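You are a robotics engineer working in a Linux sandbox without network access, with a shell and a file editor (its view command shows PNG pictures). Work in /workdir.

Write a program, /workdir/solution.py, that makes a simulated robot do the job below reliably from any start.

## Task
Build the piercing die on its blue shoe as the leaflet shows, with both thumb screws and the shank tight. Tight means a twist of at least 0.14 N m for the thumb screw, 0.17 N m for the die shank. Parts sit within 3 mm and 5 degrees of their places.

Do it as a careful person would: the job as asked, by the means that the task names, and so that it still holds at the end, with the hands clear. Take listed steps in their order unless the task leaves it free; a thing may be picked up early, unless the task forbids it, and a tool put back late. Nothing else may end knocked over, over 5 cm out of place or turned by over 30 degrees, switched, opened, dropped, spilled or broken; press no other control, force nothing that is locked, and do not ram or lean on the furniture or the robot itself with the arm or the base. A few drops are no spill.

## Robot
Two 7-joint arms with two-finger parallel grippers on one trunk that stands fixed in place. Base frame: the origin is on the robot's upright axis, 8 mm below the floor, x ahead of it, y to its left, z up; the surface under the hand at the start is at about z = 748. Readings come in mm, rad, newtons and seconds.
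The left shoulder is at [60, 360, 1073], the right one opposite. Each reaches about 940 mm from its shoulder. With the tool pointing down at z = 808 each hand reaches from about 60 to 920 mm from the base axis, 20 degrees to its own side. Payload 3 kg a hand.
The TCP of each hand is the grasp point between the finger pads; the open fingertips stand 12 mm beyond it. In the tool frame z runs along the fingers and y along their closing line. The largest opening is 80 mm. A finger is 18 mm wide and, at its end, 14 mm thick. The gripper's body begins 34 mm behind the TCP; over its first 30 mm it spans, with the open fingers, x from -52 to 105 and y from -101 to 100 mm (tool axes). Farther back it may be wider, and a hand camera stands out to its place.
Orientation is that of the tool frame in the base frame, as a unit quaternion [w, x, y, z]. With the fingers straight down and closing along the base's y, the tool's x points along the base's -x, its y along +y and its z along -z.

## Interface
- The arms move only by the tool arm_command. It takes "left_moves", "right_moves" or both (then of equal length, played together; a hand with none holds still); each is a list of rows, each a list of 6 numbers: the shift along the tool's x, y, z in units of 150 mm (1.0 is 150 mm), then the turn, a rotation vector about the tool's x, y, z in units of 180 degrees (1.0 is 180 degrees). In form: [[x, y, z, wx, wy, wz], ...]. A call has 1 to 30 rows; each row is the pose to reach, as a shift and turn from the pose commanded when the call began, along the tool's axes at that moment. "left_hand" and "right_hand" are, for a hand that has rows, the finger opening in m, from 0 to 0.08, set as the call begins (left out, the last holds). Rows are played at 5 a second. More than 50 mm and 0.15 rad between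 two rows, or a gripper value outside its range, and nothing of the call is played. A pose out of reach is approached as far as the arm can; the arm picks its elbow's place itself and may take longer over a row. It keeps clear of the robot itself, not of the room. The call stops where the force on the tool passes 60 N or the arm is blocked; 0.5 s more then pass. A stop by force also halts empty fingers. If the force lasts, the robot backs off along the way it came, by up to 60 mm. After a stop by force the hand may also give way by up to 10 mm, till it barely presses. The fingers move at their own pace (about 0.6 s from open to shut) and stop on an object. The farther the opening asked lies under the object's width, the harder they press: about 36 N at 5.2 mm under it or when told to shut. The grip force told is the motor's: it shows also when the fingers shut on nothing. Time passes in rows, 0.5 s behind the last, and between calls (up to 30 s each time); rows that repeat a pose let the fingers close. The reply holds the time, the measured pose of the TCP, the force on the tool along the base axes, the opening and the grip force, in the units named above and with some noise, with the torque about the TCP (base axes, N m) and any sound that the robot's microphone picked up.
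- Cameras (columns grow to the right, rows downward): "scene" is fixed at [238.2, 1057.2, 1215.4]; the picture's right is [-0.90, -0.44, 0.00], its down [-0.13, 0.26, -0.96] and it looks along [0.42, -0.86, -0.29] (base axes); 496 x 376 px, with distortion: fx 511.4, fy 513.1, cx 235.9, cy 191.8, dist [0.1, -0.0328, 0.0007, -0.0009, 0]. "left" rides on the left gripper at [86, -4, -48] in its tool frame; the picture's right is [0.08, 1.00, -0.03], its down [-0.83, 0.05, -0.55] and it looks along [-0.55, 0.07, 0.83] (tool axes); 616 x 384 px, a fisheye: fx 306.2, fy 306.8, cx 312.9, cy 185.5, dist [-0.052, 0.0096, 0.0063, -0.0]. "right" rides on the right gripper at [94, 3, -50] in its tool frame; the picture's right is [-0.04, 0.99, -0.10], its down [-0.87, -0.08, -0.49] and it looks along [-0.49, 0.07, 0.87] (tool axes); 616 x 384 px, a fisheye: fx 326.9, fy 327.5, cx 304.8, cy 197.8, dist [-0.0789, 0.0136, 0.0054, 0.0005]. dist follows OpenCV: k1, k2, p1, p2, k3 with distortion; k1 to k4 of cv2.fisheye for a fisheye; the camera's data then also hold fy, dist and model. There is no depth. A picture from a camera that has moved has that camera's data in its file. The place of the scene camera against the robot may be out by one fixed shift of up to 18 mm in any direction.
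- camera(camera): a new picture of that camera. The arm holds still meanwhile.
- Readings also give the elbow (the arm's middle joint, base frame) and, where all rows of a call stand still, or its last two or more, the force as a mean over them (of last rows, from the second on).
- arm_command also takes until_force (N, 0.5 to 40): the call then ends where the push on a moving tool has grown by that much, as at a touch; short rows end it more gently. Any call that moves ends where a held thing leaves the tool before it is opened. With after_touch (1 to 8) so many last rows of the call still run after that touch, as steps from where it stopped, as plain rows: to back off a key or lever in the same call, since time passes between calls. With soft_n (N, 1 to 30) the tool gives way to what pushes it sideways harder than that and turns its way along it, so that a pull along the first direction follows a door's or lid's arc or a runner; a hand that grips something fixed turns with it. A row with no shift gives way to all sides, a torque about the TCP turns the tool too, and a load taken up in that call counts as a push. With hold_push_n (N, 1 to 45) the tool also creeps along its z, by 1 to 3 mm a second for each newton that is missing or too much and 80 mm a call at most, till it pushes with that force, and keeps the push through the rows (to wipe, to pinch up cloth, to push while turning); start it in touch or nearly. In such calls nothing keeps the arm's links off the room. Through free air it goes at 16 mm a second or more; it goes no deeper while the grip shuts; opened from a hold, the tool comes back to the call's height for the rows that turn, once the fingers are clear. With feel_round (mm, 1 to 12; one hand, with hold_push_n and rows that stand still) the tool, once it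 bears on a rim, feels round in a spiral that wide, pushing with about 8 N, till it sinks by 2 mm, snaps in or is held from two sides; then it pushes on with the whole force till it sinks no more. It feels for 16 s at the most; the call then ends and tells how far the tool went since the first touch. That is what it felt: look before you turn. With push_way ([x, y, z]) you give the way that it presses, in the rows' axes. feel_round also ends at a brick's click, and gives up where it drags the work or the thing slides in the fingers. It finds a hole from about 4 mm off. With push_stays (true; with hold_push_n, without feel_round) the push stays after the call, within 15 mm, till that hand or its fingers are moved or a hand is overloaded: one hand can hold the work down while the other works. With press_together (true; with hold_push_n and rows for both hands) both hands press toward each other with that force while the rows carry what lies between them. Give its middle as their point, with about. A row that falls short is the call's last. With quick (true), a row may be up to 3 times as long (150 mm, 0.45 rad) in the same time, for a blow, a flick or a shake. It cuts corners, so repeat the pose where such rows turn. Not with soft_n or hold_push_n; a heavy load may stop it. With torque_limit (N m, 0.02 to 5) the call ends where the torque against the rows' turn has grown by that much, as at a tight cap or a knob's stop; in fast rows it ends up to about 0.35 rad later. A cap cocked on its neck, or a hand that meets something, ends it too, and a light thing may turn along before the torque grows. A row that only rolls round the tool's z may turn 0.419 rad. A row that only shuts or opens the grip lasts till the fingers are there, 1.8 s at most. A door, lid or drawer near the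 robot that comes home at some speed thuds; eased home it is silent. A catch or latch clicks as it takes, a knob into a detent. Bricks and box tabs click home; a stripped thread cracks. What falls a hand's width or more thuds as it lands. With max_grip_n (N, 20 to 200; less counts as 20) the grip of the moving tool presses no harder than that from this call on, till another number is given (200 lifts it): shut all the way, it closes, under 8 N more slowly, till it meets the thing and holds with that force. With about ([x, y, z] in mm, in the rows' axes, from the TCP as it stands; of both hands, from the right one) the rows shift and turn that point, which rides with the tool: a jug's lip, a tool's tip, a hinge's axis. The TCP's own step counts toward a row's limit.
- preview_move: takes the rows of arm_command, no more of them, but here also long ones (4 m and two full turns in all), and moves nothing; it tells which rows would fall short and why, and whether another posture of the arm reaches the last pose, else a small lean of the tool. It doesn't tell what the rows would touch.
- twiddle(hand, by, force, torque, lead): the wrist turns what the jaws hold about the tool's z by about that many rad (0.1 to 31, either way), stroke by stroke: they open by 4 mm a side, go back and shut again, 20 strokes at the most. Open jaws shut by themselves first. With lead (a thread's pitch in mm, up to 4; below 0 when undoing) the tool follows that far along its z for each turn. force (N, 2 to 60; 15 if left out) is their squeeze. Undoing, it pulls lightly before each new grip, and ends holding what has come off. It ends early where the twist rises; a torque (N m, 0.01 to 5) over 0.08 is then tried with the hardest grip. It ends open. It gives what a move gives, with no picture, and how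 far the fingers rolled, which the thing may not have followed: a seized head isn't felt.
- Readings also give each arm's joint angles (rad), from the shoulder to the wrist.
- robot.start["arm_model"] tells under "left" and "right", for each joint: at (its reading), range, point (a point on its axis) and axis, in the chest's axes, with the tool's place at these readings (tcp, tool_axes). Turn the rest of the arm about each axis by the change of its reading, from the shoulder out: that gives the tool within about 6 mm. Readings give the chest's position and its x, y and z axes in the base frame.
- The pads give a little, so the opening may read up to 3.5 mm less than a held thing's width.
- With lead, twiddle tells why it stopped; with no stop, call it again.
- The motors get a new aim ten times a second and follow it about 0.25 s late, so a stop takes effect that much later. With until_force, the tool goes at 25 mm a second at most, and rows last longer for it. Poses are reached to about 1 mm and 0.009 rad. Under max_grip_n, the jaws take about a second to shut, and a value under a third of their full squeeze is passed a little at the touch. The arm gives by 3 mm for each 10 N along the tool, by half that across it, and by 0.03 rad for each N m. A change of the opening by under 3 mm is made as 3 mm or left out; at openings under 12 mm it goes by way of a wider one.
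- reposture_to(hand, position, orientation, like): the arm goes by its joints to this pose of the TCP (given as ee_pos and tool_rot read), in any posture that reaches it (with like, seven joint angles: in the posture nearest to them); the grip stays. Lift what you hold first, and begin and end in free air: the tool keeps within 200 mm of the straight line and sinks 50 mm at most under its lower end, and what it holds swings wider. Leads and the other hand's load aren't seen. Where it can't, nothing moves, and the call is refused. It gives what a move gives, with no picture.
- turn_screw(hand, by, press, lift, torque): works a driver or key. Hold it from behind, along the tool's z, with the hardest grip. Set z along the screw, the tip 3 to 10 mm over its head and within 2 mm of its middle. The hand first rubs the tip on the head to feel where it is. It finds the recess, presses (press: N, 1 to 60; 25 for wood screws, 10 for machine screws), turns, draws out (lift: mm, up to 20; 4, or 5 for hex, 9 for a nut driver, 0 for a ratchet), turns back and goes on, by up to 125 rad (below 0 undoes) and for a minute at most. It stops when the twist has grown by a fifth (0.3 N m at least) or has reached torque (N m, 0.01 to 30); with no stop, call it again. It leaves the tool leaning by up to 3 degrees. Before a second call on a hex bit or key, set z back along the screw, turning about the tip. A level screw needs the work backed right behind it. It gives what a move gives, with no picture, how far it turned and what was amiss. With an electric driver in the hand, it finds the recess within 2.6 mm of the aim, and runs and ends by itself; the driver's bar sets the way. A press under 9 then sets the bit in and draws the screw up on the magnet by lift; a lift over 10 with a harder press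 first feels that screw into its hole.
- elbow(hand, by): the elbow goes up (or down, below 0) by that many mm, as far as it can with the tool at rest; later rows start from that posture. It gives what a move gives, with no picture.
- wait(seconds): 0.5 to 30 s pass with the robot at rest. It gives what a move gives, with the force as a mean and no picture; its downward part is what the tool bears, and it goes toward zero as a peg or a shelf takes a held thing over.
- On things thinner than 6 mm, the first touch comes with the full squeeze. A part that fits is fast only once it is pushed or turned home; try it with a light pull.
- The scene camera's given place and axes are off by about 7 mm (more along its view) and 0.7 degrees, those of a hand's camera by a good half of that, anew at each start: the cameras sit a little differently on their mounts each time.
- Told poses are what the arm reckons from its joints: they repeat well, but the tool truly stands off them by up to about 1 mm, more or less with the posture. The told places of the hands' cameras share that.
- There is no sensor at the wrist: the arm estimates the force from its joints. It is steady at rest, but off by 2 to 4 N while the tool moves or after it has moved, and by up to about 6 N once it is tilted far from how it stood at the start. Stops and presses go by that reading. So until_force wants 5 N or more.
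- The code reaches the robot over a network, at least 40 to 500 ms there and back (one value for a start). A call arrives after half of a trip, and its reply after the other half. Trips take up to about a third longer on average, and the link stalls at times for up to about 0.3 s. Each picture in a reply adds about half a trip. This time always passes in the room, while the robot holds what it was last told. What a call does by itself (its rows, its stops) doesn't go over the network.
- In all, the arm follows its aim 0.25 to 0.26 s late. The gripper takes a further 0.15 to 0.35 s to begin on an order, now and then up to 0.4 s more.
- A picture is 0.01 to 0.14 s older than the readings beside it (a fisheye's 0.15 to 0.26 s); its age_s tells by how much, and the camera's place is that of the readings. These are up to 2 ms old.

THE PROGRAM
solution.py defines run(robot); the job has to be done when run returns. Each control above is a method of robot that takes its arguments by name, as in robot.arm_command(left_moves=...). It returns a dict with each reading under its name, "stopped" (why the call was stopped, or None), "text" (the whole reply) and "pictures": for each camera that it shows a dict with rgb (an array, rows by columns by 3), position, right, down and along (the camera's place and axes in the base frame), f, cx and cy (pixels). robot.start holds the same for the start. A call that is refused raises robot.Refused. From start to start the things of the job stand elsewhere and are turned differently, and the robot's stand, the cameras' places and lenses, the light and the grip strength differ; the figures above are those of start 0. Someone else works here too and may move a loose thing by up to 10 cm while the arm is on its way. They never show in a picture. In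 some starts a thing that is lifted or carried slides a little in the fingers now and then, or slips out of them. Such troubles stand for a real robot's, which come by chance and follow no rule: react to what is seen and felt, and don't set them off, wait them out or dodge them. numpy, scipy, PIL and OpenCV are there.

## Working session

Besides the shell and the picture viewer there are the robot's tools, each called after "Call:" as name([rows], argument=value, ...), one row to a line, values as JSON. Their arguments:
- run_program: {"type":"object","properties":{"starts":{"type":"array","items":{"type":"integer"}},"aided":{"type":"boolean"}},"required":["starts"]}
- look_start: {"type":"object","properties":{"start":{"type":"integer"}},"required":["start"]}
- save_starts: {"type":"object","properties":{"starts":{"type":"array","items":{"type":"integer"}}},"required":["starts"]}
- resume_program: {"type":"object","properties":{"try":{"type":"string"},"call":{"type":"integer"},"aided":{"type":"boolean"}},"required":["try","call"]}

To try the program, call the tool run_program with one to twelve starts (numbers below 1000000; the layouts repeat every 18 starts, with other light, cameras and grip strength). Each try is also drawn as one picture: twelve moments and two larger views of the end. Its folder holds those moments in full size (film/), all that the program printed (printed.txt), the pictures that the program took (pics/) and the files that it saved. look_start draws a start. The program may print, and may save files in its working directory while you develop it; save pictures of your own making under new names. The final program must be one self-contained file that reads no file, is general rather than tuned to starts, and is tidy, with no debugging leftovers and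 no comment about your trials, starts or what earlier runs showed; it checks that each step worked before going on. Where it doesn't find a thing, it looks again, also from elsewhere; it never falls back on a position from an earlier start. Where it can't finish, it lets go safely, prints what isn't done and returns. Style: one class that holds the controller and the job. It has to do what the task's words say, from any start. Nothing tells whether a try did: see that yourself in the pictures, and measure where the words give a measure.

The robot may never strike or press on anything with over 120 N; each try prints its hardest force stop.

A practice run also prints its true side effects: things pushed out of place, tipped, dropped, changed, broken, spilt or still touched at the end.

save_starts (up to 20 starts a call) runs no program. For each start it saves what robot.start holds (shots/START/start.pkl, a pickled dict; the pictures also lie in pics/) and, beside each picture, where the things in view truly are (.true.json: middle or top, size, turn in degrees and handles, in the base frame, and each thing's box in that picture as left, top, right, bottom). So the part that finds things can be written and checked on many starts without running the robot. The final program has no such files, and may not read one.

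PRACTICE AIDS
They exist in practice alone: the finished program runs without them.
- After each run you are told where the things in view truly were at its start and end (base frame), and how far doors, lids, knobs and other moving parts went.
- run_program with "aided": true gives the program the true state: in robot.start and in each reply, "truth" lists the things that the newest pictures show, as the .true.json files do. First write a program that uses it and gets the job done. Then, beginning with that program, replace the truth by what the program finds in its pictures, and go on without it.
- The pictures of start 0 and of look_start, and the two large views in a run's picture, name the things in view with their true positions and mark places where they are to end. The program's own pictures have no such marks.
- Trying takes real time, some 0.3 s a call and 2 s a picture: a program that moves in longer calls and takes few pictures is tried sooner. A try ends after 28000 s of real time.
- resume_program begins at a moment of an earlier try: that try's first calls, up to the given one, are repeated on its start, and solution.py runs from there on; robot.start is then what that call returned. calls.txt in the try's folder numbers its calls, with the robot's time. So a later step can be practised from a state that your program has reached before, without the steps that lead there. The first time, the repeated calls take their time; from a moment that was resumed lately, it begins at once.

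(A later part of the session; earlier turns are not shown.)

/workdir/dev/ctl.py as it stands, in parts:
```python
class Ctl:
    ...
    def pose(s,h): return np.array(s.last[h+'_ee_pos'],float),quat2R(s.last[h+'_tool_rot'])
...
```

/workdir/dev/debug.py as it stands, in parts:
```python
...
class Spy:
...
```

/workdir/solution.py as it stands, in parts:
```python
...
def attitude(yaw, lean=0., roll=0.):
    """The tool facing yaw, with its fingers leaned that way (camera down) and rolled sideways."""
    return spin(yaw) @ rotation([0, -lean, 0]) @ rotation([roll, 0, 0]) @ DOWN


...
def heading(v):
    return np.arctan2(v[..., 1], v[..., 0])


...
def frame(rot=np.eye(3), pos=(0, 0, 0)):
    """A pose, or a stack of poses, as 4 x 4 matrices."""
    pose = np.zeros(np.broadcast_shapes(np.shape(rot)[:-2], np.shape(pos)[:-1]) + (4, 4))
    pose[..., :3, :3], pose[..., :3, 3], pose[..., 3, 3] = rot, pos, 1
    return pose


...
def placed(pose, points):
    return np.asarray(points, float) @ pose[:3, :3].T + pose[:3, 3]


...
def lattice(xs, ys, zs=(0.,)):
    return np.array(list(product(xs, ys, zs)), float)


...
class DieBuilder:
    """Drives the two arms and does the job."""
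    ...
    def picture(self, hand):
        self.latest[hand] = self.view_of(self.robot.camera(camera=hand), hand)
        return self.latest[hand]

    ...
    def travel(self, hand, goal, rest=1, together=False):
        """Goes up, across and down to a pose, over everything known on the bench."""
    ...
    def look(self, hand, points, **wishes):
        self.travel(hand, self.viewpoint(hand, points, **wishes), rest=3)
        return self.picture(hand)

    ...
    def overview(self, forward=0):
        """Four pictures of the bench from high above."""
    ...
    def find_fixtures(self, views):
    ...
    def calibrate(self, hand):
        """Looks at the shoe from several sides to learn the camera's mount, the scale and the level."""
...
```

```bash
cd /workdir/dev; cat p4_arm.py p5_look.py debug.py t_survey.py
```

```text
class Failure(Exception):
    """A step that did not work."""


class DieBuilder:
    """Drives the two arms and does the job."""

    def __init__(self, robot):
        self.robot = robot
        self.reading = robot.start
        chest = np.array(robot.start['chest position'])
        self.shoulder = {h: chest + robot.start['arm_model'][h]['point'][0] for h in HANDS}
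        self.aim = {h: self.tool(h) for h in HANDS}         # the commanded pose, as far as known
        self.aim_age = {h: 1 for h in HANDS}
        self.held = {h: None for h in HANDS}
        self.parked = set()
        self.correction = {h: None for h in HANDS}
        self.latest = {h: self.view_of(robot.start, h) for h in HANDS}
        self.things = []
        self.level, self.scale = 745., 0.96                 # first guesses; the survey measures both

    # ------------------------------------------------------------------------ readings

    def tool(self, hand):
        w, x, y, z = self.reading[hand + '_tool_rot']
        return frame(Rotation.from_quat([x, y, z, w]).as_matrix(), self.reading[hand + '_ee_pos'])

    def gap(self, hand):
        return self.reading[hand + '_finger_gap']

    def force(self, hand):
        return np.array(self.reading[hand + '_contact_force'])

    def view_of(self, reply, hand):
        return make_view(reply['pictures'][hand], hand, self.tool(hand), self.gap(hand), self.correction[hand])

    def picture(self, hand):
        self.latest[hand] = self.view_of(self.robot.camera(camera=hand), hand)
        return self.latest[hand]

    # ------------------------------------------------------------------------ reach and room

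    def wrist(self, hand, tools):
        """Where the wrist lies when it is turned toward the shoulder, and the way to it."""
        axis = tools[..., :3, 2]
        flange = tools[..., :3, 3] - 207 * axis
        toward = self.shoulder[hand] - flange
        way = unit(toward - axis * np.sum(toward * axis, -1, keepdims=True))
        return flange + 88 * way, way

    def stretch(self, hand, tools):
        return norm(self.wrist(hand, tools)[0] - self.shoulder[hand])

    def twist(self, hand, tools):
        """The last joint's angle from the middle of its range, anticlockwise from above."""
        way = self.wrist(hand, tools)[1]
        angle = np.arctan2(np.sum(way * tools[..., :3, 1], -1), np.sum(way * tools[..., :3, 0], -1))
        return wrap(angle + SIDE[hand] * np.pi / 4)

    def strain(self, hand, tools):
        """A cost that grows toward the limits of an arm and is infinite beyond them."""
        stretch, twist = self.stretch(hand, tools), np.abs(self.twist(hand, tools))
        cost = ramp(stretch, FULL_STRETCH - 25, FULL_STRETCH) ** 2 + 0.5 * ramp(twist, 1.9, 2.65) + 0.03 * twist
        return np.where((stretch < FULL_STRETCH) & (twist < 2.65), cost, np.inf)

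    def obstacles(self, without=()):
        rows = [(0, 0, 0, 0, 0, 0, 0)]
        for thing in self.things:
            if thing.pose is not None and not any(thing is other for other in (*without, *self.held.values())):
                rows += prisms(thing.kind, thing.pose, self.scale)
        return np.array(rows)

    def load_points(self, hand):
        part = self.held[hand]
        return placed(part.grip, np.vstack(solids(part.kind, self.scale))) if part else np.zeros((0, 3))

    def arm_balls(self, hand, tool, points):
        """The hand's points, the wrist and the forearm as centres and radii in the base frame."""
        wrist = self.wrist(hand, tool)[0]
        forearm = unit(self.shoulder[hand] + 150 * UP - wrist)
        joints = [wrist + forearm * d for d in (0, 60, 120, 180)] + [placed(tool, (0, 0, -z)) for z in (140, 200)]
        return np.vstack([placed(tool, points), joints]), np.r_[np.zeros(len(points)), 68, 62, 62, 62, 58, 55]

    def clearance(self, hand, tool, points, obstacles):
        centres, radii = self.arm_balls(hand, tool, points)
        near = obstacles[plan_distance(tool[:3, 3], obstacles) < np.where(obstacles[:, 6] > tool[2, 3] + 30, 400, 135)]
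        flat = plan_distance(centres, np.vstack([obstacles[:1], near]))
        above = centres[:, 2, None] - np.r_[0, near[:, 6]]
        apart = np.hypot(np.maximum(flat, 0), np.maximum(above, 0)) + np.minimum(np.maximum(flat, above), 0)
        over_bench = centres[:len(points), 2] - self.level + np.where(points[:, 2] > -8, 50, -2)
        return min((apart - radii[:, None]).min(), over_bench.min())

    def cheapest(self, costs, surcharge):
        """The index with the lowest cost plus surcharge(index), and that sum; few are worked out."""
        best, lowest = None, np.inf
        for i in np.argsort(costs)[:1500]:
            if costs[i] >= lowest:
                break
            total = costs[i] + surcharge(i)
            if total < lowest:
                best, lowest = i, total
        return best, lowest

    # ------------------------------------------------------------------------ moving

    def play(self, hand, poses, **options):
        """Sends poses of the tool as rows; False where the arm stopped early."""
        for first in range(0, len(poses), 30):
            part, start = poses[first:first + 30], self.aim[hand]
            steps = np.linalg.inv(start) @ np.array(part)
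            rows = np.c_[steps[:, :3, 3] / 150, rotvec(steps[:, :3, :3]) / np.pi]
            self.reading = self.robot.arm_command(**{hand + '_moves': rows.tolist()}, **options)
            self.track_aim(hand, start, part[-1], options)
            if self.reading['stopped'] or 'out of reach' in self.reading['text']:
                return False
        return True

    def track_aim(self, hand, start, end, options):
        """Rows count from the commanded pose, which the replies do not give: keep up with it."""
        tool, text = self.tool(hand), self.reading['text']
        yielding = 'hold_push_n' in options or 'soft_n' in options
        if "row's line" in text and not yielding:
            way = unit(end[:3, 3] - start[:3, 3])
            self.aim[hand] = shifted(end, way * ((tool[:3, 3] - end[:3, 3]) @ way))
        elif self.reading['stopped'] or 'out of reach' in text or yielding:
            self.aim[hand], self.aim_age[hand] = tool, 1
        else:
            self.aim[hand] = end

    def blend_aim(self, hand):
        """In free air the tool scatters about the commanded pose, which sharpens its estimate."""
        self.aim_age[hand] = min(self.aim_age[hand] + 1, 8)
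        error = np.linalg.inv(self.aim[hand]) @ self.tool(hand)
        gain = 1 if norm(error[:3, 3]) > 3 else 1 / self.aim_age[hand]
        self.aim[hand] = self.aim[hand] @ frame(rotation(gain * rotvec(error[:3, :3])), gain * error[:3, 3])

    def sweep(self, hand, start, end, shares):
        """Poses between two, turning the way that the last joint's range allows."""
        def split(pose):
            axis = np.cross(-UP, pose[:3, 2])
            swing = unit(axis) * np.arctan2(norm(axis), -pose[2, 2])
            return swing, heading(-(rotation(-swing) @ pose[:3, 0]))

        (swing, yaw), (end_swing, end_yaw) = split(start), split(end)
        twist = self.twist(hand, end) - self.twist(hand, start)
        turn = twist + wrap(end_yaw - yaw - twist)
        return [frame(rotation(swing + s * (end_swing - swing)) @ attitude(yaw + s * turn),
                      start[:3, 3] + s * (end[:3, 3] - start[:3, 3])) for s in shares]

    def path(self, hand, start, end, step=45.):
        """Rows from one pose to another that start and end gently."""
        probe = np.array(self.sweep(hand, start, end, np.linspace(0, 1, 9)))
        turn = 8 * norm(rotvec(probe[:-1, :3, :3].transpose(0, 2, 1) @ probe[1:, :3, :3])).max()
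        full = max(norm(end[:3, 3] - start[:3, 3]) / step, turn / 0.14)
        speeds = np.r_[0.5, np.ones(int(np.ceil(full)) - 1), 0.5] if full > 0.3 else np.ones(1)
        return self.sweep(hand, start, end, np.cumsum(speeds) / speeds.sum())

    def move(self, hand, *goals, step=45., rest=0, **options):
        poses = []
        for start, end in zip((self.aim[hand],) + goals, goals):
            poses += self.path(hand, start, end, step)
        return self.play(hand, poses + poses[-1:] * rest, **options)

    def shift(self, hand, way, **options):
        return self.move(hand, shifted(self.aim[hand], way), **options)

    def travel(self, hand, goal, rest=1, together=False):
        """Goes up, across and down to a pose, over everything known on the bench."""
        if not together:
            self.park(OTHER[hand])
        self.parked.discard(hand)
        start, obstacles = self.aim[hand], self.obstacles()
        points = np.vstack([hand_points(self.gap(hand)), self.load_points(hand)])
        height = max(start[2, 3], goal[2, 3])
        slant_is_free = True
        for pose in self.sweep(hand, start, goal, np.linspace(0, 1, 3 * len(self.path(hand, start, goal)))):
            centres, radii = self.arm_balls(hand, pose, points)
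            beside = plan_distance(centres, obstacles) < radii[:, None] + 18
            floor = np.where(beside, obstacles[:, 6], self.level).max(1)
            lack = (floor + 15 + radii - centres[:, 2]).max()
            height, slant_is_free = max(height, pose[2, 3] + lack), slant_is_free and lack < -50
        over = [] if slant_is_free else [shifted(pose, UP * (height - pose[2, 3])) for pose in (start, goal)]
        for attempt in range(2):
            self.move(hand, *over[attempt:], goal, rest=rest)
            if self.reading['stopped']:
                raise Failure(f'the {hand} arm was stopped on its way: {self.reading["stopped"]}')
            error = np.linalg.inv(goal) @ self.tool(hand)
            if norm(error[:3, 3]) < 4 and norm(rotvec(error[:3, :3])) < 0.03:
                return self.blend_aim(hand)
            self.blend_aim(hand)
        raise Failure(f'the {hand} arm does not reach {goal[:3, 3].round()}')

    def park(self, hand):
        if hand not in self.parked:
            home = frame(DOWN, self.shoulder[hand] + (390, 40 * SIDE[hand], -90))
            self.travel(hand, home, rest=0, together=True)
            self.parked.add(hand)

    def set_gap(self, hand, gap):
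        self.play(hand, [self.aim[hand]], **{hand + '_hand': float(np.clip(gap, 0, 80)) / 1000})

    # ------------------------------------------------------------------------ looking

    def free_part(self, view, height=None, without=()):
        """The mask of a view less what the hand holds and what stands higher than height."""
        mask = view.free.copy()
        part = self.held[view.hand]
        if part is not None and not any(part is other for other in without):
            for solid in solids(part.kind, self.scale):
                blank_out(mask, project(view, placed(view.tool @ part.grip, solid)), 8)
        for x, y, yaw, half_x, half_y, rounding, top in self.obstacles(without) if height else ():
            if top > height + 2 and half_x < LEAFLET_HALF_WIDTH:
                ring = (rim(half_x, half_y, 30)[:, None] + circle(rounding, 8)).reshape(-1, 3)
                corners = np.vstack([placed(frame(spin(yaw), (x, y, z)), ring) for z in (height, top)])
                ahead = unit(corners - view.camera[:3, 3]) @ view.camera[:3, 2] > 0.3
                if ahead.any():
                    blank_out(mask, project(view, corners[ahead]), 2)
        return mask

    def viewpoint(self, hand, points, heights=(125, 160, 200), unlike=(), like=None, room=14):
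        """A pose from which the hand's camera sees points well, and otherwise than the views unlike."""
        view = self.latest[hand]
        mount = np.linalg.inv(view.tool) @ view.camera
        blind = free_of_hand(view, self.gap(hand))
        sample_view = Record(**{**vars(view), 'free': blind})
        free = cv2.erode(self.free_part(sample_view), np.ones((15, 15)), borderValue=0)
        middle = points.mean(0)
        offsets = np.vstack([circle(r, n, z) for r, n in ((0, 1), (45, 6), (90, 10), (140, 12), (210, 12))
                             for z in heights])
        like = self.aim[hand] if like is None else like
        rots = np.array([attitude(yaw, lean) for lean in np.radians([-30, -15, 0, 15])
                         for yaw in heading(-like[:3, 0]) + np.radians(np.arange(0, 360, 20))])
        tools = frame(rots[:, None], middle + offsets - (rots @ mount[:3, 3])[:, None]).reshape(-1, 4, 4)
        tools = tools[np.isfinite(self.strain(hand, tools))]
        cameras = tools @ mount
        rays = np.einsum('nij,nmi->nmj', cameras[:, :3, :3], points - cameras[:, None, :3, 3])
        hidden = 1 - sample(free, to_pixels(view, rays)).mean(1)
        sight, bearing = cameras[:, :3, 3] - middle, unit(rays.mean(1))
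        costs = (0.5 * self.strain(hand, tools) + 8 * hidden + norm(sight) / 150 + 3 * (1 - unit(sight)[:, 2])
                 + 0.5 * (1 - bearing[:, 2]) + 0.5 * norm(tools[:, :3, 2] - like[:3, 2])
                 + (0.15 if unlike else 0.5) * np.abs(self.twist(hand, tools) - self.twist(hand, like)))
        if unlike:
            costs -= 1.5 * np.min([0.7 * norm(tools[:, :3, 0] - old.tool[:3, 0])
                                   + norm(tools[:, :3, 2] - old.tool[:3, 2])
                                   + norm(unit(sight) - unit(old.camera[:3, 3] - middle))
                                   + norm(bearing - unit(placed(np.linalg.inv(old.camera), middle)))
                                   for old in unlike], axis=0)
        obstacles = self.obstacles()
        body = np.vstack([hand_points(self.gap(hand)), self.load_points(hand)])

        def surcharge(i):
            if (self.clearance(hand, tools[i], body, obstacles) < room
                    or placed(tools[i], body)[:, 2].min() < self.ceiling):
                return np.inf
            lines = points[:, None] + (cameras[i, :3, 3] - points)[:, None] * np.linspace(0.08, 0.8, 16)[:, None]
            blocked = (plan_distance(lines, obstacles) < 1) & (lines[..., 2, None] < obstacles[:, 6])
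            return 2 * blocked.any((1, 2)).mean()

        best, _ = self.cheapest(costs, surcharge)
        if best is None:
            raise Failure(f'the {hand} camera cannot be brought over {middle.round()}')
        return tools[best]

    def look(self, hand, points, **wishes):
        self.travel(hand, self.viewpoint(hand, points, **wishes), rest=3)
        return self.picture(hand)

    # ------------------------------------------------------------------------ survey

    def overview(self, forward=0):
        """Four pictures of the bench from high above."""
        views = []
        for hand in HANDS:
            self.set_gap(hand, 80)
            for y in (70, 350):
                self.travel(hand, frame(attitude(0, -0.1), (650 + forward, y * SIDE[hand], self.level + 280)), rest=3)
                views.append(self.picture(hand))
        return views

    def find_fixtures(self, views):
        plan = plan_view(views, (450, -700), (1200, 700), self.level)
        for thing in self.things[:3]:
            found = matches(plan, stencil(thing.kind, False, self.scale), np.radians(np.arange(-180, 1, 3)), 1)
            if found:
                thing.score, x, y, yaw = found[0]
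                height = SHAPES[thing.kind].length * self.scale if thing.kind in SHAPES else 0
                thing.pose = frame(spin(yaw), (x, y, self.level + height))

    def calibrate(self, hand):
        """Looks at the shoe from several sides to learn the camera's mount, the scale and the level."""
        views, sightings = [], []
        points = np.c_[SHAPES['shoe'].holes[:, :2] * 1.15, np.zeros(7)]
        for _ in range(9):
            view = self.look(hand, placed(self.shoe.pose, points), heights=(170, 200, 235), unlike=views, room=25)
            views.append(view)
            result = fit([view], [view.free], 'shoe', self.shoe.pose, self.scale, self.shoe.pose,
                         (8, 8, 0, 0.01, 0.01, 0.05, 0.05), windows=(9, 5, 3, 2, 1, 0.5))
            self.note('calib', hand, round(result.support, 2), result.pose[:3, 3], result.scale)
            if result.support > 0.6:
                sightings += result.edges
                self.correction[hand], self.shoe.pose, self.scale = adjust_camera(sightings, self.shoe.pose, self.scale)
            if len(sightings) == 6:
                break
        if len(sightings) < 4:
            raise Failure('the shoe is not seen clearly')
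        self.level = self.shoe.pose[2, 3] - SHAPES['shoe'].length * self.scale
        self.note('calibrated', hand, self.correction[hand][:3], np.degrees(self.correction[hand][3:]), self.shoe.pose[:3, 3], np.degrees(heading(self.shoe.pose[:3, 1])), self.scale, self.level)
        return views


# ======== debug harness (not in the final file)
import pickle, time, traceback
np.set_printoptions(precision=2, suppress=True, linewidth=200)
_LOG = open('log.txt', 'w'); _T0 = time.time()
def _fmt(a):
    if isinstance(a, (float, np.floating)): return f'{a:.3f}'
    return str(a)
def _note(self, *a):
    print(f'[{self.robot.n} t{self.reading["time"]:.0f} r{time.time()-_T0:.0f}]', *map(_fmt, a), file=_LOG, flush=True)
DieBuilder.note = _note
class Spy:
    def __init__(s, robot):
        s.r = robot; s.start = robot.start; s.Refused = robot.Refused; s.n = 0; s.truth = robot.start.get('truth')
        s.f = open('trace.txt', 'w')
    def __getattr__(s, name):
        def call(**kw):
            r = getattr(s.r, name)(**kw); s.n += 1
            if 'truth' in r: s.truth = r['truth']
            h = kw.get('hand') or ('left' if 'left_moves' in kw else 'right')
            o = {k: (len(v) if k.endswith('moves') else v) for k, v in kw.items()}
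            extra = [l for l in r['text'].split('\n') if l.split(':')[0] not in s.start and 'joints allow' not in l and 'mean force' not in l and 'so far' not in l]
            st = '' if name == 'camera' else f"t{r['time']} {r[h+'_ee_pos']} F{r[h+'_contact_force']} M{r[h+'_moment']} gap {r[h+'_finger_gap']} {r[h+'_gripper_force']} q7 {r[h+'_joint angles'][6]}"
            print(s.n, name, o, st, ' | '.join(e[:230] for e in extra), file=s.f, flush=True)
            return r
        return call
_picture = DieBuilder.picture
def _pic(self, hand):
    v = _picture(self, hand); v.n = self.robot.n
    import os; os.makedirs('v', exist_ok=True)
    state = {k: x for k, x in vars(self).items() if k not in ('robot', 'latest', 'bench')}
    d = {k: x for k, x in vars(v).items() if k != 'free'}
    d['rgb'] = cv2.imencode('.png', v.rgb)[1]
    pickle.dump((d, state, self.robot.truth), open(f'v/{v.n:04d}.pkl', 'wb'))
    return v
DieBuilder.picture = _pic

def run(robot):
    b = DieBuilder(Spy(robot))
    b.things = [Record(kind=k, pose=None) for k in ('shoe', 'block', 'leaflet')]
    b.shoe = b.things[0]; b.ceiling = b.level + 140
    views = b.overview()
    b.find_fixtures(views)
    for t in b.things: b.note(t.kind, getattr(t, 'score', 0), None if t.pose is None else (t.pose[:3, 3], np.degrees(heading(t.pose[:3, 1])).round(1)))
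    for h in ('right', 'left'): b.calibrate(h)
    b.park('left')
```

```bash
cd /workdir; ls shots | head -50; ls shots/4 shots/4/pics; cat shots/4/pics/*right*.true.json | head -60; ls runs/011_start4 runs/011_start4/v; cat runs/011_start4/log.txt
```

```text
0
1
10
11
12
13
14
15
16
17
18
1802
19
2
20
21
22
23
24
25
26
27
28
29
3
30
31
32
33
34
35
36
4
5
6
7
8
9
shots/4:
pics
start.pkl

shots/4/pics:
000_left.json
000_left.png
000_left.true.json
000_right.json
000_right.png
000_right.true.json
000_scene.json
000_scene.png
000_scene.true.json
{"time_s": 0.0, "things": [{"name": "dowel pin", "centre": [780.0, 324.0, 770.0], "size": [8.0, 8.0, 39.0], "yaw": -110.0, "tilt": 0, "foot_top_z": [750.0, 790.0], "box": [582, 262, 593, 277]}, {"name": "guide post", "centre": [811.0, 376.0, 807.0], "size": [15.0, 15.0, 113.0], "yaw": -100.0, "tilt": 0, "foot_top_z": [750.0, 864.0], "box": [579, 265, 626, 333]}, {"name": "dowel pin", "centre": [798.0, 283.0, 770.0], "size": [8.0, 8.0, 39.0], "yaw": 33.0, "tilt": 0, "foot_top_z": [750.0, 790.0], "box": [564, 271, 575, 286]}, {"name": "guide post", "centre": [831.0, 327.0, 807.0], "size": [15.0, 15.0, 113.0], "yaw": 104.0, "tilt": 0, "foot_top_z": [750.0, 864.0], "box": [558, 275, 606, 344]}, {"name": "die plate", "centre": [874.0, -353.0, 754.0], "size": [77.0, 50.0, 15.0], "yaw": 55.0, "tilt": 0, "foot_top_z": [746.0, 762.0], "box": [139, 258, 197, 311]}, {"name": "die button", "centre": [656.0, -120.0, 754.0], "size": [14.0, 14.0, 15.0], "yaw": 134.0, "tilt": 0, "foot_top_z": [746.0, 762.0], "box": [333, 150, 349, 170]}, {"name": "die button", "centre": [679.0, 274.0, 754.0], "size": [14.0, 14.0, 15.0], "yaw": 0.0, "tilt": 0, "foot_top_z": [746.0, 762.0], "box": [586, 201, 597, 214]}, {"name": "stripper plate", "centre": [669.0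, -425.0, 752.0], "size": [77.0, 50.0, 11.0], "yaw": -112.0, "tilt": 0, "foot_top_z": [746.0, 757.0], "box": [69, 125, 122, 188]}, {"name": "lift spring", "centre": [757.0, 123.0, 777.0], "size": [26.0, 26.0, 61.0], "yaw": -87.0, "tilt": 0, "foot_top_z": [746.0, 808.0], "box": [494, 237, 531, 286]}, {"name": "lift spring", "centre": [717.0, -316.0, 777.0], "size": [26.0, 26.0, 61.0], "yaw": -6.0, "tilt": 0, "foot_top_z": [746.0, 808.0], "box": [138, 186, 178, 233]}, {"name": "punch plate", "centre": [727.0, -159.0, 753.0], "size": [150.0, 42.0, 13.0], "yaw": 98.0, "tilt": 0, "foot_top_z": [746.0, 760.0], "box": [229, 193, 369, 236]}, {"name": "headed punch", "centre": [763.0, 366.0, 772.0], "size": [11.0, 11.0, 44.0], "yaw": 1.0, "tilt": 0, "foot_top_z": [750.0, 794.0], "box": [599, 254, 612, 271]}, {"name": "headed punch", "centre": [815.0, 241.0, 772.0], "size": [11.0, 11.0, 44.0], "yaw": -160.0, "tilt": 0, "foot_top_z": [750.0, 794.0], "box": [543, 280, 558, 299]}, {"name": "top plate", "centre": [862.0, -180.0, 752.0], "size": [150.0, 42.0, 12.0], "yaw": -95.0, "tilt": 0, "foot_top_z": [746.0, 758.0], "box": [225, 273, 337, 315]}, {"name": "stop pin", "centre": [819.0, -136.0, 765.0], "size": [13.0, 13.0, 37.0], "yaw": 148.0, "tilt": 0, "foot_top_z": [746.0, 783.0], "box": [308, 272, 319, 298]}, {"name": "thumb screw", "centre": [708.0, 23.0, 757.0], "size": [21.0, 21.0, 48.0], "yaw": 10.0, "tilt": 90, "foot_top_z": [746.0, 767.0], "box": [450, 193, 470, 234]}]}runs/011_start4:
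calls.txt
film
film.png
log.txt
pics
printed.txt
solution.py
trace.txt
v

runs/011_start4/v:
0004.pkl
0006.pkl
0010.pkl
0012.pkl
0014.pkl
0016.pkl
0018.pkl
0020.pkl
0022.pkl
0024.pkl
0027.pkl
0029.pkl
0031.pkl
0033.pkl
0035.pkl
0037.pkl
[12 t20 r13] shoe 0.463 (array([882.  ,  24.  , 768.04]), np.float64(33.0))
[12 t20 r13] block 0.545 (array([814.  , 308.  , 768.04]), np.float64(21.0))
[12 t20 r13] leaflet 0.206 (array([1022.,  -20.,  745.]), np.float64(-9.0))
[14 t25 r16] calib right 1.000 [880.04  26.97 768.04] 0.980
[16 t32 r20] calib right 1.000 [883.47  32.43 772.18] 0.974
[18 t35 r23] calib right 1.000 [880.79  27.02 772.58] 0.969
[20 t40 r26] calib right 1.000 [881.86  29.52 770.06] 0.961
[22 t47 r30] calib right 1.000 [882.37  29.37 769.76] 0.961
[24 t54 r34] calib right 1.000 [882.04  29.15 768.75] 0.961
[24 t54 r34] calibrated right [ 2.69 -0.6   6.11] [-0.67 -0.08 -0.16] [881.96  29.46 769.05] 31.817 0.961 745.983
[27 t64 r40] calib left 1.000 [877.54  31.7  769.05] 0.965
[29 t72 r44] calib left 0.970 [885.68  29.96 769.54] 0.957
[31 t75 r46] calib left 1.000 [879.94  28.45 775.19] 0.933
[33 t80 r49] calib left 0.980 [881.42  29.04 769.62] 0.958
[35 t87 r53] calib left 1.000 [881.83  29.72 769.11] 0.963
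[37 t90 r55] calib left 0.960 [881.48  29.8  768.99] 0.963
[37 t90 r55] calibrated left [ 2.8  -4.71 -0.56] [-0.35  0.26 -0.09] [881.84  29.68 768.78] 31.837 0.962 745.703
```

View /workdir/start0/pics/000_scene.png

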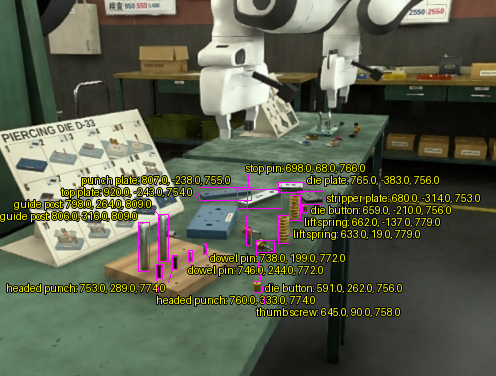

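```bash
cd /workdir; cat > dev/t_survey.py <<'EOF'

def run(robot):
    b = DieBuilder(Spy(robot))
    b.things = [Record(kind=k, pose=None) for k in ('shoe', 'block', 'leaflet')]
    b.shoe, b.block, b.leaflet = b.things; b.ceiling = b.level + 140
    try:
        views = b.overview()
        b.find_fixtures(views)
        for t in b.things: b.note(t.kind, getattr(t, 'score', 0), None if t.pose is None else (t.pose[:3, 3], np.degrees(heading(t.pose[:3, 1])).round(1)))
        for h in ('right', 'left'): b.calibrate(h)
        pts = placed(b.block.pose, lattice((-70, 0, 70), (-70, 0, 40)))
        vs = []
        for i in range(2): vs.append(b.look('left', pts, heights=(200, 235), unlike=vs, room=25))
        b.travel('left', frame(attitude(heading(b.leaflet.pose[:3, 1]), 0.65), placed(b.leaflet.pose, (0, -130, 280))), rest=3)
        b.picture('left')
    except Exception:
        b.note(traceback.format_exc())
EOF
cat > build.sh <<'EOF'
#!/bin/sh
# usage: build.sh test_file
cd /workdir && cat dev/p[1-9]*.py dev/debug.py dev/$1 > solution.py && python -m py_compile solution.py && wc -l solution.py
EOF
chmod +x build.sh; ./build.sh t_survey.py
```

```text
882 solution.py
```

Call:
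run_program(starts=[180,181,182,183,185,186,187,188,189], aided=true)

```text
start 180: the program ran to its end; ended at 107 s after 45 calls; force stops 0; side effects: none; picture: runs/012_start180/film.png
truly, at the start (base frame, mm): dowel pin middle [738.0, 199.0, 772.0], turned -171.0 degrees; guide post middle [807.0, 316.0, 809.0], turned 147.0 degrees; dowel pin middle [746.0, 244.0, 772.0], turned -152.0 degrees; guide post middle [798.0, 264.0, 809.0], turned -67.0 degrees; die plate middle [765.0, -383.0, 756.0], turned 19.0 degrees; die button middle [591.0, 262.0, 756.0], turned 75.0 degrees; die button middle [659.0, -210.0, 756.0], turned 114.0 degrees; stripper plate middle [680.0, -314.0, 753.0], turned -49.0 degrees; lift spring middle [661.0, -137.0, 779.0], turned 36.0 degrees; lift spring middle [633.0, 18.0, 779.0], turned 92.0 degrees; punch plate middle [807.0, -238.0, 755.0], turned -106.0 degrees; headed punch middle [753.0, 289.0, 774.0], turned -10.0 degrees; headed punch middle [760.0, 333.0, 774.0], turned -140.0 degrees; top plate middle [920.0, -243.0, 754.0], turned -133.0 degrees; stop pin middle [698.0, 68.0, 766.0], turned -39.0 degrees; thumb screw middle [645.0, 90.0, 758.0], turned 150.0 degrees
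truly, at the end (base frame, mm): dowel pin middle [738.0, 199.0, 772.0], turned -171.0 degrees; guide post middle [807.0, 316.0, 809.0], turned 147.0 degrees; dowel pin middle [746.0, 244.0, 772.0], turned -152.0 degrees; guide post middle [798.0, 264.0, 809.0], turned -67.0 degrees; die plate middle [765.0, -383.0, 756.0], turned 19.0 degrees; die button middle [591.0, 262.0, 756.0], turned 75.0 degrees; die button middle [659.0, -210.0, 756.0], turned 114.0 degrees; stripper plate middle [680.0, -314.0, 753.0], turned -49.0 degrees; lift spring middle [661.0, -137.0, 779.0], turned 36.0 degrees; lift spring middle [633.0, 18.0, 779.0], turned 92.0 degrees; punch plate middle [807.0, -238.0, 755.0], turned -106.0 degrees; headed punch middle [753.0, 289.0, 774.0], turned -10.0 degrees; headed punch middle [760.0, 333.0, 774.0], turned -140.0 degrees; top plate middle [920.0, -243.0, 754.0], turned -133.0 degrees; stop pin middle [698.0, 68.0, 766.0], turned -39.0 degrees; thumb screw middle [645.0, 90.0, 758.0], turned 150.0 degrees

start 181: the program ran to its end; ended at 88 s after 44 calls; force stops 0; side effects: none; picture: runs/012_start181/film.png
truly, at the start (base frame, mm): dowel pin middle [693.0, 12.0, 753.0], turned 164.0 degrees; guide post middle [747.0, 32.0, 789.0], turned 11.0 degrees; dowel pin middle [681.0, -30.0, 753.0], turned -98.0 degrees; guide post middle [733.0, -17.0, 789.0], turned 0.0 degrees; die plate middle [850.0, -179.0, 738.0], turned 147.0 degrees; die button middle [628.0, 136.0, 738.0], turned 67.0 degrees; die button middle [634.0, -167.0, 738.0], turned -4.0 degrees; stripper plate middle [586.0, -283.0, 735.0], turned 47.0 degrees; lift spring middle [671.0, -387.0, 760.0], turned -88.0 degrees; lift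 spring middle [822.0, -297.0, 760.0], turned -89.0 degrees; punch plate middle [791.0, -408.0, 737.0], turned 61.0 degrees; headed punch middle [705.0, 54.0, 755.0], turned -94.0 degrees; headed punch middle [668.0, -72.0, 755.0], turned 7.0 degrees; top plate middle [586.0, -547.0, 736.0], turned -127.0 degrees; stop pin middle [602.0, 120.0, 748.0], turned 174.0 degrees; thumb screw middle [501.0, -271.0, 740.0], turned 48.0 degrees
truly, at the end (base frame, mm): dowel pin middle [693.0, 12.0, 753.0], turned 164.0 degrees; guide post middle [747.0, 32.0, 789.0], turned 11.0 degrees; dowel pin middle [681.0, -30.0, 753.0], turned -98.0 degrees; guide post middle [733.0, -17.0, 789.0], turned 0.0 degrees; die plate middle [850.0, -179.0, 738.0], turned 147.0 degrees; die button middle [628.0, 136.0, 738.0], turned 67.0 degrees; die button middle [634.0, -167.0, 738.0], turned -4.0 degrees; stripper plate middle [586.0, -283.0, 735.0], turned 47.0 degrees; lift spring middle [671.0, -387.0, 760.0], turned -88.0 degrees; lift spring middle [822.0, -297.0, 760.0], turned -89.0 degrees; punch plate middle [791.0, -408.0, 737.0], turned 61.0 degrees; headed punch middle [705.0, 54.0, 755.0], turned -94.0 degrees; headed punch middle [668.0, -72.0, 755.0], turned 7.0 degrees; top plate middle [586.0, -547.0, 736.0], turned -127.0 degrees; stop pin middle [602.0, 120.0, 748.0], turned 174.0 degrees; thumb screw middle [501.0, -271.0, 740.0], turned 48.0 degrees

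start 182: the program ran to its end; ended at 99 s after 47 calls; force stops 0; side effects: none; picture: runs/012_start182/film.png
truly, at the start (base frame, mm): dowel pin middle [638.0, 388.0, 765.0], turned -166.0 degrees; guide post middle [685.0, 384.0, 802.0], turned 88.0 degrees; dowel pin middle [643.0, 344.0, 765.0], turned -133.0 degrees; guide post middle [692.0, 333.0, 802.0], turned 129.0 degrees; die plate middle [635.0, 105.0, 750.0], turned -150.0 degrees; die button middle [566.0, 37.0, 750.0], turned -37.0 degrees; die button middle [844.0, 113.0, 750.0], turned -160.0 degrees; stripper plate middle [631.0, -175.0, 748.0], turned 27.0 degrees; lift spring middle [775.0, -230.0, 772.0], turned 148.0 degrees; lift spring middle [730.0, -303.0, 772.0], turned -172.0 degrees; punch plate middle [847.0, -113.0, 749.0], turned 109.0 degrees; headed punch middle [648.0, 300.0, 768.0], turned -102.0 degrees; headed punch middle [654.0, 256.0, 768.0], turned 123.0 degrees; top plate middle [735.0, -119.0, 748.0], turned 117.0 degrees; stop pin middle [847.0, 255.0, 760.0], turned -57.0 degrees; thumb screw middle [609.0, 173.0, 753.0], turned -167.0 degrees
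truly, at the end (base frame, mm): dowel pin middle [638.0, 388.0, 765.0], turned -166.0 degrees; guide post middle [685.0, 384.0, 802.0], turned 88.0 degrees; dowel pin middle [643.0, 344.0, 765.0], turned -133.0 degrees; guide post middle [692.0, 333.0, 802.0], turned 129.0 degrees; die plate middle [635.0, 105.0, 750.0], turned -150.0 degrees; die button middle [566.0, 37.0, 750.0], turned -37.0 degrees; die button middle [844.0, 113.0, 750.0], turned -160.0 degrees; stripper plate middle [631.0, -175.0, 748.0], turned 27.0 degrees; lift spring middle [775.0, -230.0, 772.0], turned 148.0 degrees; lift spring middle [730.0, -303.0, 772.0], turned -172.0 degrees; punch plate middle [847.0, -113.0, 749.0], turned 109.0 degrees; headed punch middle [648.0, 300.0, 768.0], turned -102.0 degrees; headed punch middle [654.0, 256.0, 768.0], turned 123.0 degrees; top plate middle [735.0, -119.0, 748.0], turned 117.0 degrees; stop pin middle [847.0, 255.0, 760.0], turned -57.0 degrees; thumb screw middle [609.0, 173.0, 753.0], turned -167.0 degrees

start 183: the program ran to its end; ended at 98 s after 45 calls; force stops 0; side effects: none; picture: runs/012_start183/film.png
truly, at the start (base frame, mm): dowel pin middle [724.0, 238.0, 773.0], turned 41.0 degrees; guide post middle [768.0, 219.0, 809.0], turned 32.0 degrees; dowel pin middle [715.0, 195.0, 773.0], turned 64.0 degrees; guide post middle [757.0, 168.0, 809.0], turned -56.0 degrees; die plate middle [626.0, -261.0, 757.0], turned -125.0 degrees; die button middle [597.0, 51.0, 757.0], turned -37.0 degrees; die button middle [712.0, -232.0, 757.0], turned -109.0 degrees; stripper plate middle [478.0, -424.0, 755.0], turned -99.0 degrees; lift spring middle [572.0, -21.0, 780.0], turned -81.0 degrees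; lift spring middle [655.0, -45.0, 780.0], turned 48.0 degrees; punch plate middle [750.0, -373.0, 756.0], turned 75.0 degrees; headed punch middle [705.0, 151.0, 775.0], turned -174.0 degrees; headed punch middle [696.0, 108.0, 775.0], turned -88.0 degrees; top plate middle [591.0, -477.0, 755.0], turned 103.0 degrees; stop pin middle [538.0, -139.0, 767.0], turned -93.0 degrees; thumb screw middle [658.0, -148.0, 760.0], turned -132.0 degrees
truly, at the end (base frame, mm): dowel pin middle [724.0, 238.0, 773.0], turned 41.0 degrees; guide post middle [768.0, 219.0, 809.0], turned 32.0 degrees; dowel pin middle [715.0, 195.0, 773.0], turned 64.0 degrees; guide post middle [757.0, 168.0, 809.0], turned -56.0 degrees; die plate middle [626.0, -261.0, 757.0], turned -125.0 degrees; die button middle [597.0, 51.0, 757.0], turned -37.0 degrees; die button middle [712.0, -232.0, 757.0], turned -109.0 degrees; stripper plate middle [478.0, -424.0, 755.0], turned -99.0 degrees; lift spring middle [572.0, -21.0, 780.0], turned -81.0 degrees; lift spring middle [655.0, -45.0, 780.0], turned 48.0 degrees; punch plate middle [750.0, -373.0, 756.0], turned 75.0 degrees; headed punch middle [705.0, 151.0, 775.0], turned -174.0 degrees; headed punch middle [696.0, 108.0, 775.0], turned -88.0 degrees; top plate middle [591.0, -477.0, 755.0], turned 103.0 degrees; stop pin middle [538.0, -139.0, 767.0], turned -93.0 degrees; thumb screw middle [658.0, -148.0, 760.0], turned -132.0 degrees

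start 185: the program ran to its end; ended at 95 s after 46 calls; force stops 0; side effects: none; picture: runs/012_start185/film.png
truly, at the start (base frame, mm): dowel pin middle [825.0, 298.0, 764.0], turned -17.0 degrees; guide post middle [870.0, 276.0, 802.0], turned 115.0 degrees; dowel pin middle [802.0, 209.0, 764.0], turned -8.0 degrees; guide post middle [856.0, 224.0, 802.0], turned 176.0 degrees; die plate middle [609.0, -359.0, 748.0], turned 42.0 degrees; die button middle [758.0, 101.0, 748.0], turned -82.0 degrees; die button middle [701.0, 69.0, 748.0], turned -56.0 degrees; stripper plate middle [621.0, -193.0, 745.0], turned -177.0 degrees; lift spring middle [621.0, 28.0, 772.0], turned -170.0 degrees; lift spring middle [692.0, -179.0, 772.0], turned 40.0 degrees; punch plate middle [813.0, -274.0, 747.0], turned 108.0 degrees; headed punch middle [813.0, 253.0, 766.0], turned 170.0 degrees; headed punch middle [790.0, 164.0, 766.0], turned -25.0 degrees; top plate middle [715.0, -41.0, 746.0], turned 91.0 degrees; stop pin middle [625.0, -121.0, 759.0], turned -134.0 degrees; thumb screw middle [675.0, 381.0, 751.0], turned 98.0 degrees
truly, at the end (base frame, mm): dowel pin middle [825.0, 298.0, 764.0], turned -17.0 degrees; guide post middle [870.0, 276.0, 802.0], turned 115.0 degrees; dowel pin middle [802.0, 209.0, 764.0], turned -8.0 degrees; guide post middle [856.0, 224.0, 802.0], turned 176.0 degrees; die plate middle [609.0, -359.0, 748.0], turned 42.0 degrees; die button middle [758.0, 101.0, 748.0], turned -82.0 degrees; die button middle [701.0, 69.0, 748.0], turned -56.0 degrees; stripper plate middle [621.0, -193.0, 745.0], turned -177.0 degrees; lift spring middle [621.0, 28.0, 772.0], turned -170.0 degrees; lift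 spring middle [692.0, -179.0, 772.0], turned 40.0 degrees; punch plate middle [813.0, -274.0, 747.0], turned 108.0 degrees; headed punch middle [813.0, 253.0, 766.0], turned 170.0 degrees; headed punch middle [790.0, 164.0, 766.0], turned -25.0 degrees; top plate middle [715.0, -41.0, 746.0], turned 91.0 degrees; stop pin middle [625.0, -121.0, 759.0], turned -134.0 degrees; thumb screw middle [675.0, 381.0, 751.0], turned 98.0 degrees

start 186: the program ran to its end; ended at 103 s after 46 calls; force stops 0; side effects: none; picture: runs/012_start186/film.png
truly, at the start (base frame, mm): dowel pin middle [645.0, 462.0, 769.0], turned 171.0 degrees; guide post middle [694.0, 452.0, 806.0], turned 60.0 degrees; dowel pin middle [646.0, 323.0, 769.0], turned 75.0 degrees; guide post middle [695.0, 398.0, 806.0], turned 93.0 degrees; die plate middle [672.0, 108.0, 752.0], turned 92.0 degrees; die button middle [487.0, 510.0, 752.0], turned 82.0 degrees; die button middle [641.0, -39.0, 752.0], turned 143.0 degrees; stripper plate middle [692.0, -126.0, 750.0], turned 55.0 degrees; lift spring middle [612.0, 49.0, 776.0], turned -26.0 degrees; lift spring middle [521.0, 279.0, 776.0], turned 4.0 degrees; punch plate middle [853.0, -87.0, 751.0], turned -101.0 degrees; headed punch middle [646.0, 369.0, 771.0], turned 76.0 degrees; headed punch middle [645.0, 416.0, 771.0], turned -102.0 degrees; top plate middle [821.0, -249.0, 750.0], turned 14.0 degrees; stop pin middle [565.0, 236.0, 763.0], turned -1.0 degrees; thumb screw middle [830.0, 338.0, 755.0], turned -93.0 degrees
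truly, at the end (base frame, mm): dowel pin middle [645.0, 462.0, 769.0], turned 171.0 degrees; guide post middle [694.0, 452.0, 806.0], turned 60.0 degrees; dowel pin middle [646.0, 323.0, 769.0], turned 75.0 degrees; guide post middle [695.0, 398.0, 806.0], turned 93.0 degrees; die plate middle [672.0, 108.0, 752.0], turned 92.0 degrees; die button middle [487.0, 510.0, 752.0], turned 82.0 degrees; die button middle [641.0, -39.0, 752.0], turned 143.0 degrees; stripper plate middle [692.0, -126.0, 750.0], turned 55.0 degrees; lift spring middle [612.0, 49.0, 776.0], turned -26.0 degrees; lift spring middle [521.0, 279.0, 776.0], turned 4.0 degrees; punch plate middle [853.0, -87.0, 751.0], turned -101.0 degrees; headed punch middle [646.0, 369.0, 771.0], turned 76.0 degrees; headed punch middle [645.0, 416.0, 771.0], turned -102.0 degrees; top plate middle [821.0, -249.0, 750.0], turned 14.0 degrees; stop pin middle [565.0, 236.0, 763.0], turned -1.0 degrees; thumb screw middle [830.0, 338.0, 755.0], turned -93.0 degrees

start 187: the program ran to its end; ended at 91 s after 44 calls; force stops 0; side effects: none; picture: runs/012_start187/film.png
truly, at the start (base frame, mm): dowel pin middle [733.0, 287.0, 756.0], turned 121.0 degrees; guide post middle [782.0, 292.0, 792.0], turned -47.0 degrees; dowel pin middle [760.0, 201.0, 756.0], turned -173.0 degrees; guide post middle [797.0, 242.0, 792.0], turned 77.0 degrees; die plate middle [596.0, -363.0, 740.0], turned -124.0 degrees; die button middle [625.0, 225.0, 740.0], turned -44.0 degrees; die button middle [643.0, -166.0, 740.0], turned 128.0 degrees; stripper plate middle [651.0, -13.0, 738.0], turned -60.0 degrees; lift spring middle [569.0, -288.0, 763.0], turned 18.0 degrees; lift spring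 middle [581.0, -146.0, 763.0], turned 168.0 degrees; punch plate middle [849.0, -302.0, 739.0], turned 93.0 degrees; headed punch middle [773.0, 159.0, 758.0], turned 22.0 degrees; headed punch middle [747.0, 244.0, 758.0], turned -102.0 degrees; top plate middle [730.0, -329.0, 738.0], turned -51.0 degrees; stop pin middle [610.0, -88.0, 751.0], turned -53.0 degrees; thumb screw middle [563.0, 292.0, 743.0], turned 48.0 degrees
truly, at the end (base frame, mm): dowel pin middle [733.0, 287.0, 756.0], turned 121.0 degrees; guide post middle [782.0, 292.0, 792.0], turned -47.0 degrees; dowel pin middle [760.0, 201.0, 756.0], turned -173.0 degrees; guide post middle [797.0, 242.0, 792.0], turned 77.0 degrees; die plate middle [596.0, -363.0, 740.0], turned -124.0 degrees; die button middle [625.0, 225.0, 740.0], turned -44.0 degrees; die button middle [643.0, -166.0, 740.0], turned 128.0 degrees; stripper plate middle [651.0, -13.0, 738.0], turned -60.0 degrees; lift spring middle [569.0, -288.0, 763.0], turned 18.0 degrees; lift spring middle [581.0, -146.0, 763.0], turned 168.0 degrees; punch plate middle [849.0, -302.0, 739.0], turned 93.0 degrees; headed punch middle [773.0, 159.0, 758.0], turned 22.0 degrees; headed punch middle [747.0, 244.0, 758.0], turned -102.0 degrees; top plate middle [730.0, -329.0, 738.0], turned -51.0 degrees; stop pin middle [610.0, -88.0, 751.0], turned -53.0 degrees; thumb screw middle [563.0, 292.0, 743.0], turned 48.0 degrees

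start 188: the program ran to its end; ended at 90 s after 44 calls; force stops 0; side effects: none; picture: runs/012_start188/film.png
truly, at the start (base frame, mm): dowel pin middle [765.0, 271.0, 765.0], turned -94.0 degrees; guide post middle [800.0, 407.0, 804.0], turned 4.0 degrees; dowel pin middle [749.0, 411.0, 765.0], turned -104.0 degrees; guide post middle [806.0, 352.0, 804.0], turned 159.0 degrees; die plate middle [699.0, -208.0, 749.0], turned 123.0 degrees; die button middle [548.0, 77.0, 749.0], turned 46.0 degrees; die button middle [743.0, -89.0, 749.0], turned -144.0 degrees; stripper plate middle [602.0, -356.0, 746.0], turned 95.0 degrees; lift spring middle [825.0, -101.0, 773.0], turned 85.0 degrees; lift spring middle [559.0, 282.0, 773.0], turned 78.0 degrees; punch plate middle [623.0, -27.0, 748.0], turned 97.0 degrees; headed punch middle [754.0, 365.0, 768.0], turned -161.0 degrees; headed punch middle [759.0, 318.0, 768.0], turned 151.0 degrees; top plate middle [875.0, -194.0, 747.0], turned 160.0 degrees; stop pin middle [596.0, 130.0, 760.0], turned 3.0 degrees; thumb screw middle [672.0, 115.0, 752.0], turned 30.0 degrees
truly, at the end (base frame, mm): dowel pin middle [765.0, 271.0, 765.0], turned -94.0 degrees; guide post middle [800.0, 407.0, 804.0], turned 4.0 degrees; dowel pin middle [749.0, 411.0, 765.0], turned -104.0 degrees; guide post middle [806.0, 352.0, 804.0], turned 159.0 degrees; die plate middle [699.0, -208.0, 749.0], turned 123.0 degrees; die button middle [548.0, 77.0, 749.0], turned 46.0 degrees; die button middle [743.0, -89.0, 749.0], turned -144.0 degrees; stripper plate middle [602.0, -356.0, 746.0], turned 95.0 degrees; lift spring middle [825.0, -101.0, 773.0], turned 85.0 degrees; lift spring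 middle [559.0, 282.0, 773.0], turned 78.0 degrees; punch plate middle [623.0, -27.0, 748.0], turned 97.0 degrees; headed punch middle [754.0, 365.0, 768.0], turned -161.0 degrees; headed punch middle [759.0, 318.0, 768.0], turned 151.0 degrees; top plate middle [875.0, -194.0, 747.0], turned 160.0 degrees; stop pin middle [596.0, 130.0, 760.0], turned 3.0 degrees; thumb screw middle [672.0, 115.0, 752.0], turned 30.0 degrees

start 189: the program ran to its end; ended at 105 s after 44 calls; force stops 0; side effects: none; picture: runs/012_start189/film.png
truly, at the start (base frame, mm): dowel pin middle [719.0, 310.0, 766.0], turned -101.0 degrees; guide post middle [768.0, 309.0, 804.0], turned -111.0 degrees; dowel pin middle [727.0, 265.0, 766.0], turned -97.0 degrees; guide post middle [778.0, 256.0, 804.0], turned -13.0 degrees; die plate middle [567.0, -59.0, 750.0], turned 72.0 degrees; die button middle [874.0, -37.0, 750.0], turned 53.0 degrees; die button middle [656.0, 24.0, 750.0], turned 2.0 degrees; stripper plate middle [636.0, -417.0, 748.0], turned -158.0 degrees; lift spring middle [584.0, -238.0, 773.0], turned -119.0 degrees; lift spring middle [683.0, -73.0, 773.0], turned -51.0 degrees; punch plate middle [679.0, -205.0, 749.0], turned 86.0 degrees; headed punch middle [735.0, 220.0, 768.0], turned -93.0 degrees; headed punch middle [743.0, 175.0, 768.0], turned -65.0 degrees; top plate middle [839.0, -347.0, 748.0], turned -149.0 degrees; stop pin middle [672.0, 365.0, 761.0], turned -94.0 degrees; thumb screw middle [611.0, 321.0, 753.0], turned -99.0 degrees
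truly, at the end (base frame, mm): dowel pin middle [719.0, 310.0, 766.0], turned -101.0 degrees; guide post middle [768.0, 309.0, 804.0], turned -111.0 degrees; dowel pin middle [727.0, 265.0, 766.0], turned -97.0 degrees; guide post middle [778.0, 256.0, 804.0], turned -13.0 degrees; die plate middle [567.0, -59.0, 750.0], turned 72.0 degrees; die button middle [874.0, -37.0, 750.0], turned 53.0 degrees; die button middle [656.0, 24.0, 750.0], turned 2.0 degrees; stripper plate middle [636.0, -417.0, 748.0], turned -158.0 degrees; lift spring middle [584.0, -238.0, 773.0], turned -119.0 degrees; lift spring middle [683.0, -73.0, 773.0], turned -51.0 degrees; punch plate middle [679.0, -205.0, 749.0], turned 86.0 degrees; headed punch middle [735.0, 220.0, 768.0], turned -93.0 degrees; headed punch middle [743.0, 175.0, 768.0], turned -65.0 degrees; top plate middle [839.0, -347.0, 748.0], turned -149.0 degrees; stop pin middle [672.0, 365.0, 761.0], turned -94.0 degrees; thumb screw middle [611.0, 321.0, 753.0], turned -99.0 degrees
```

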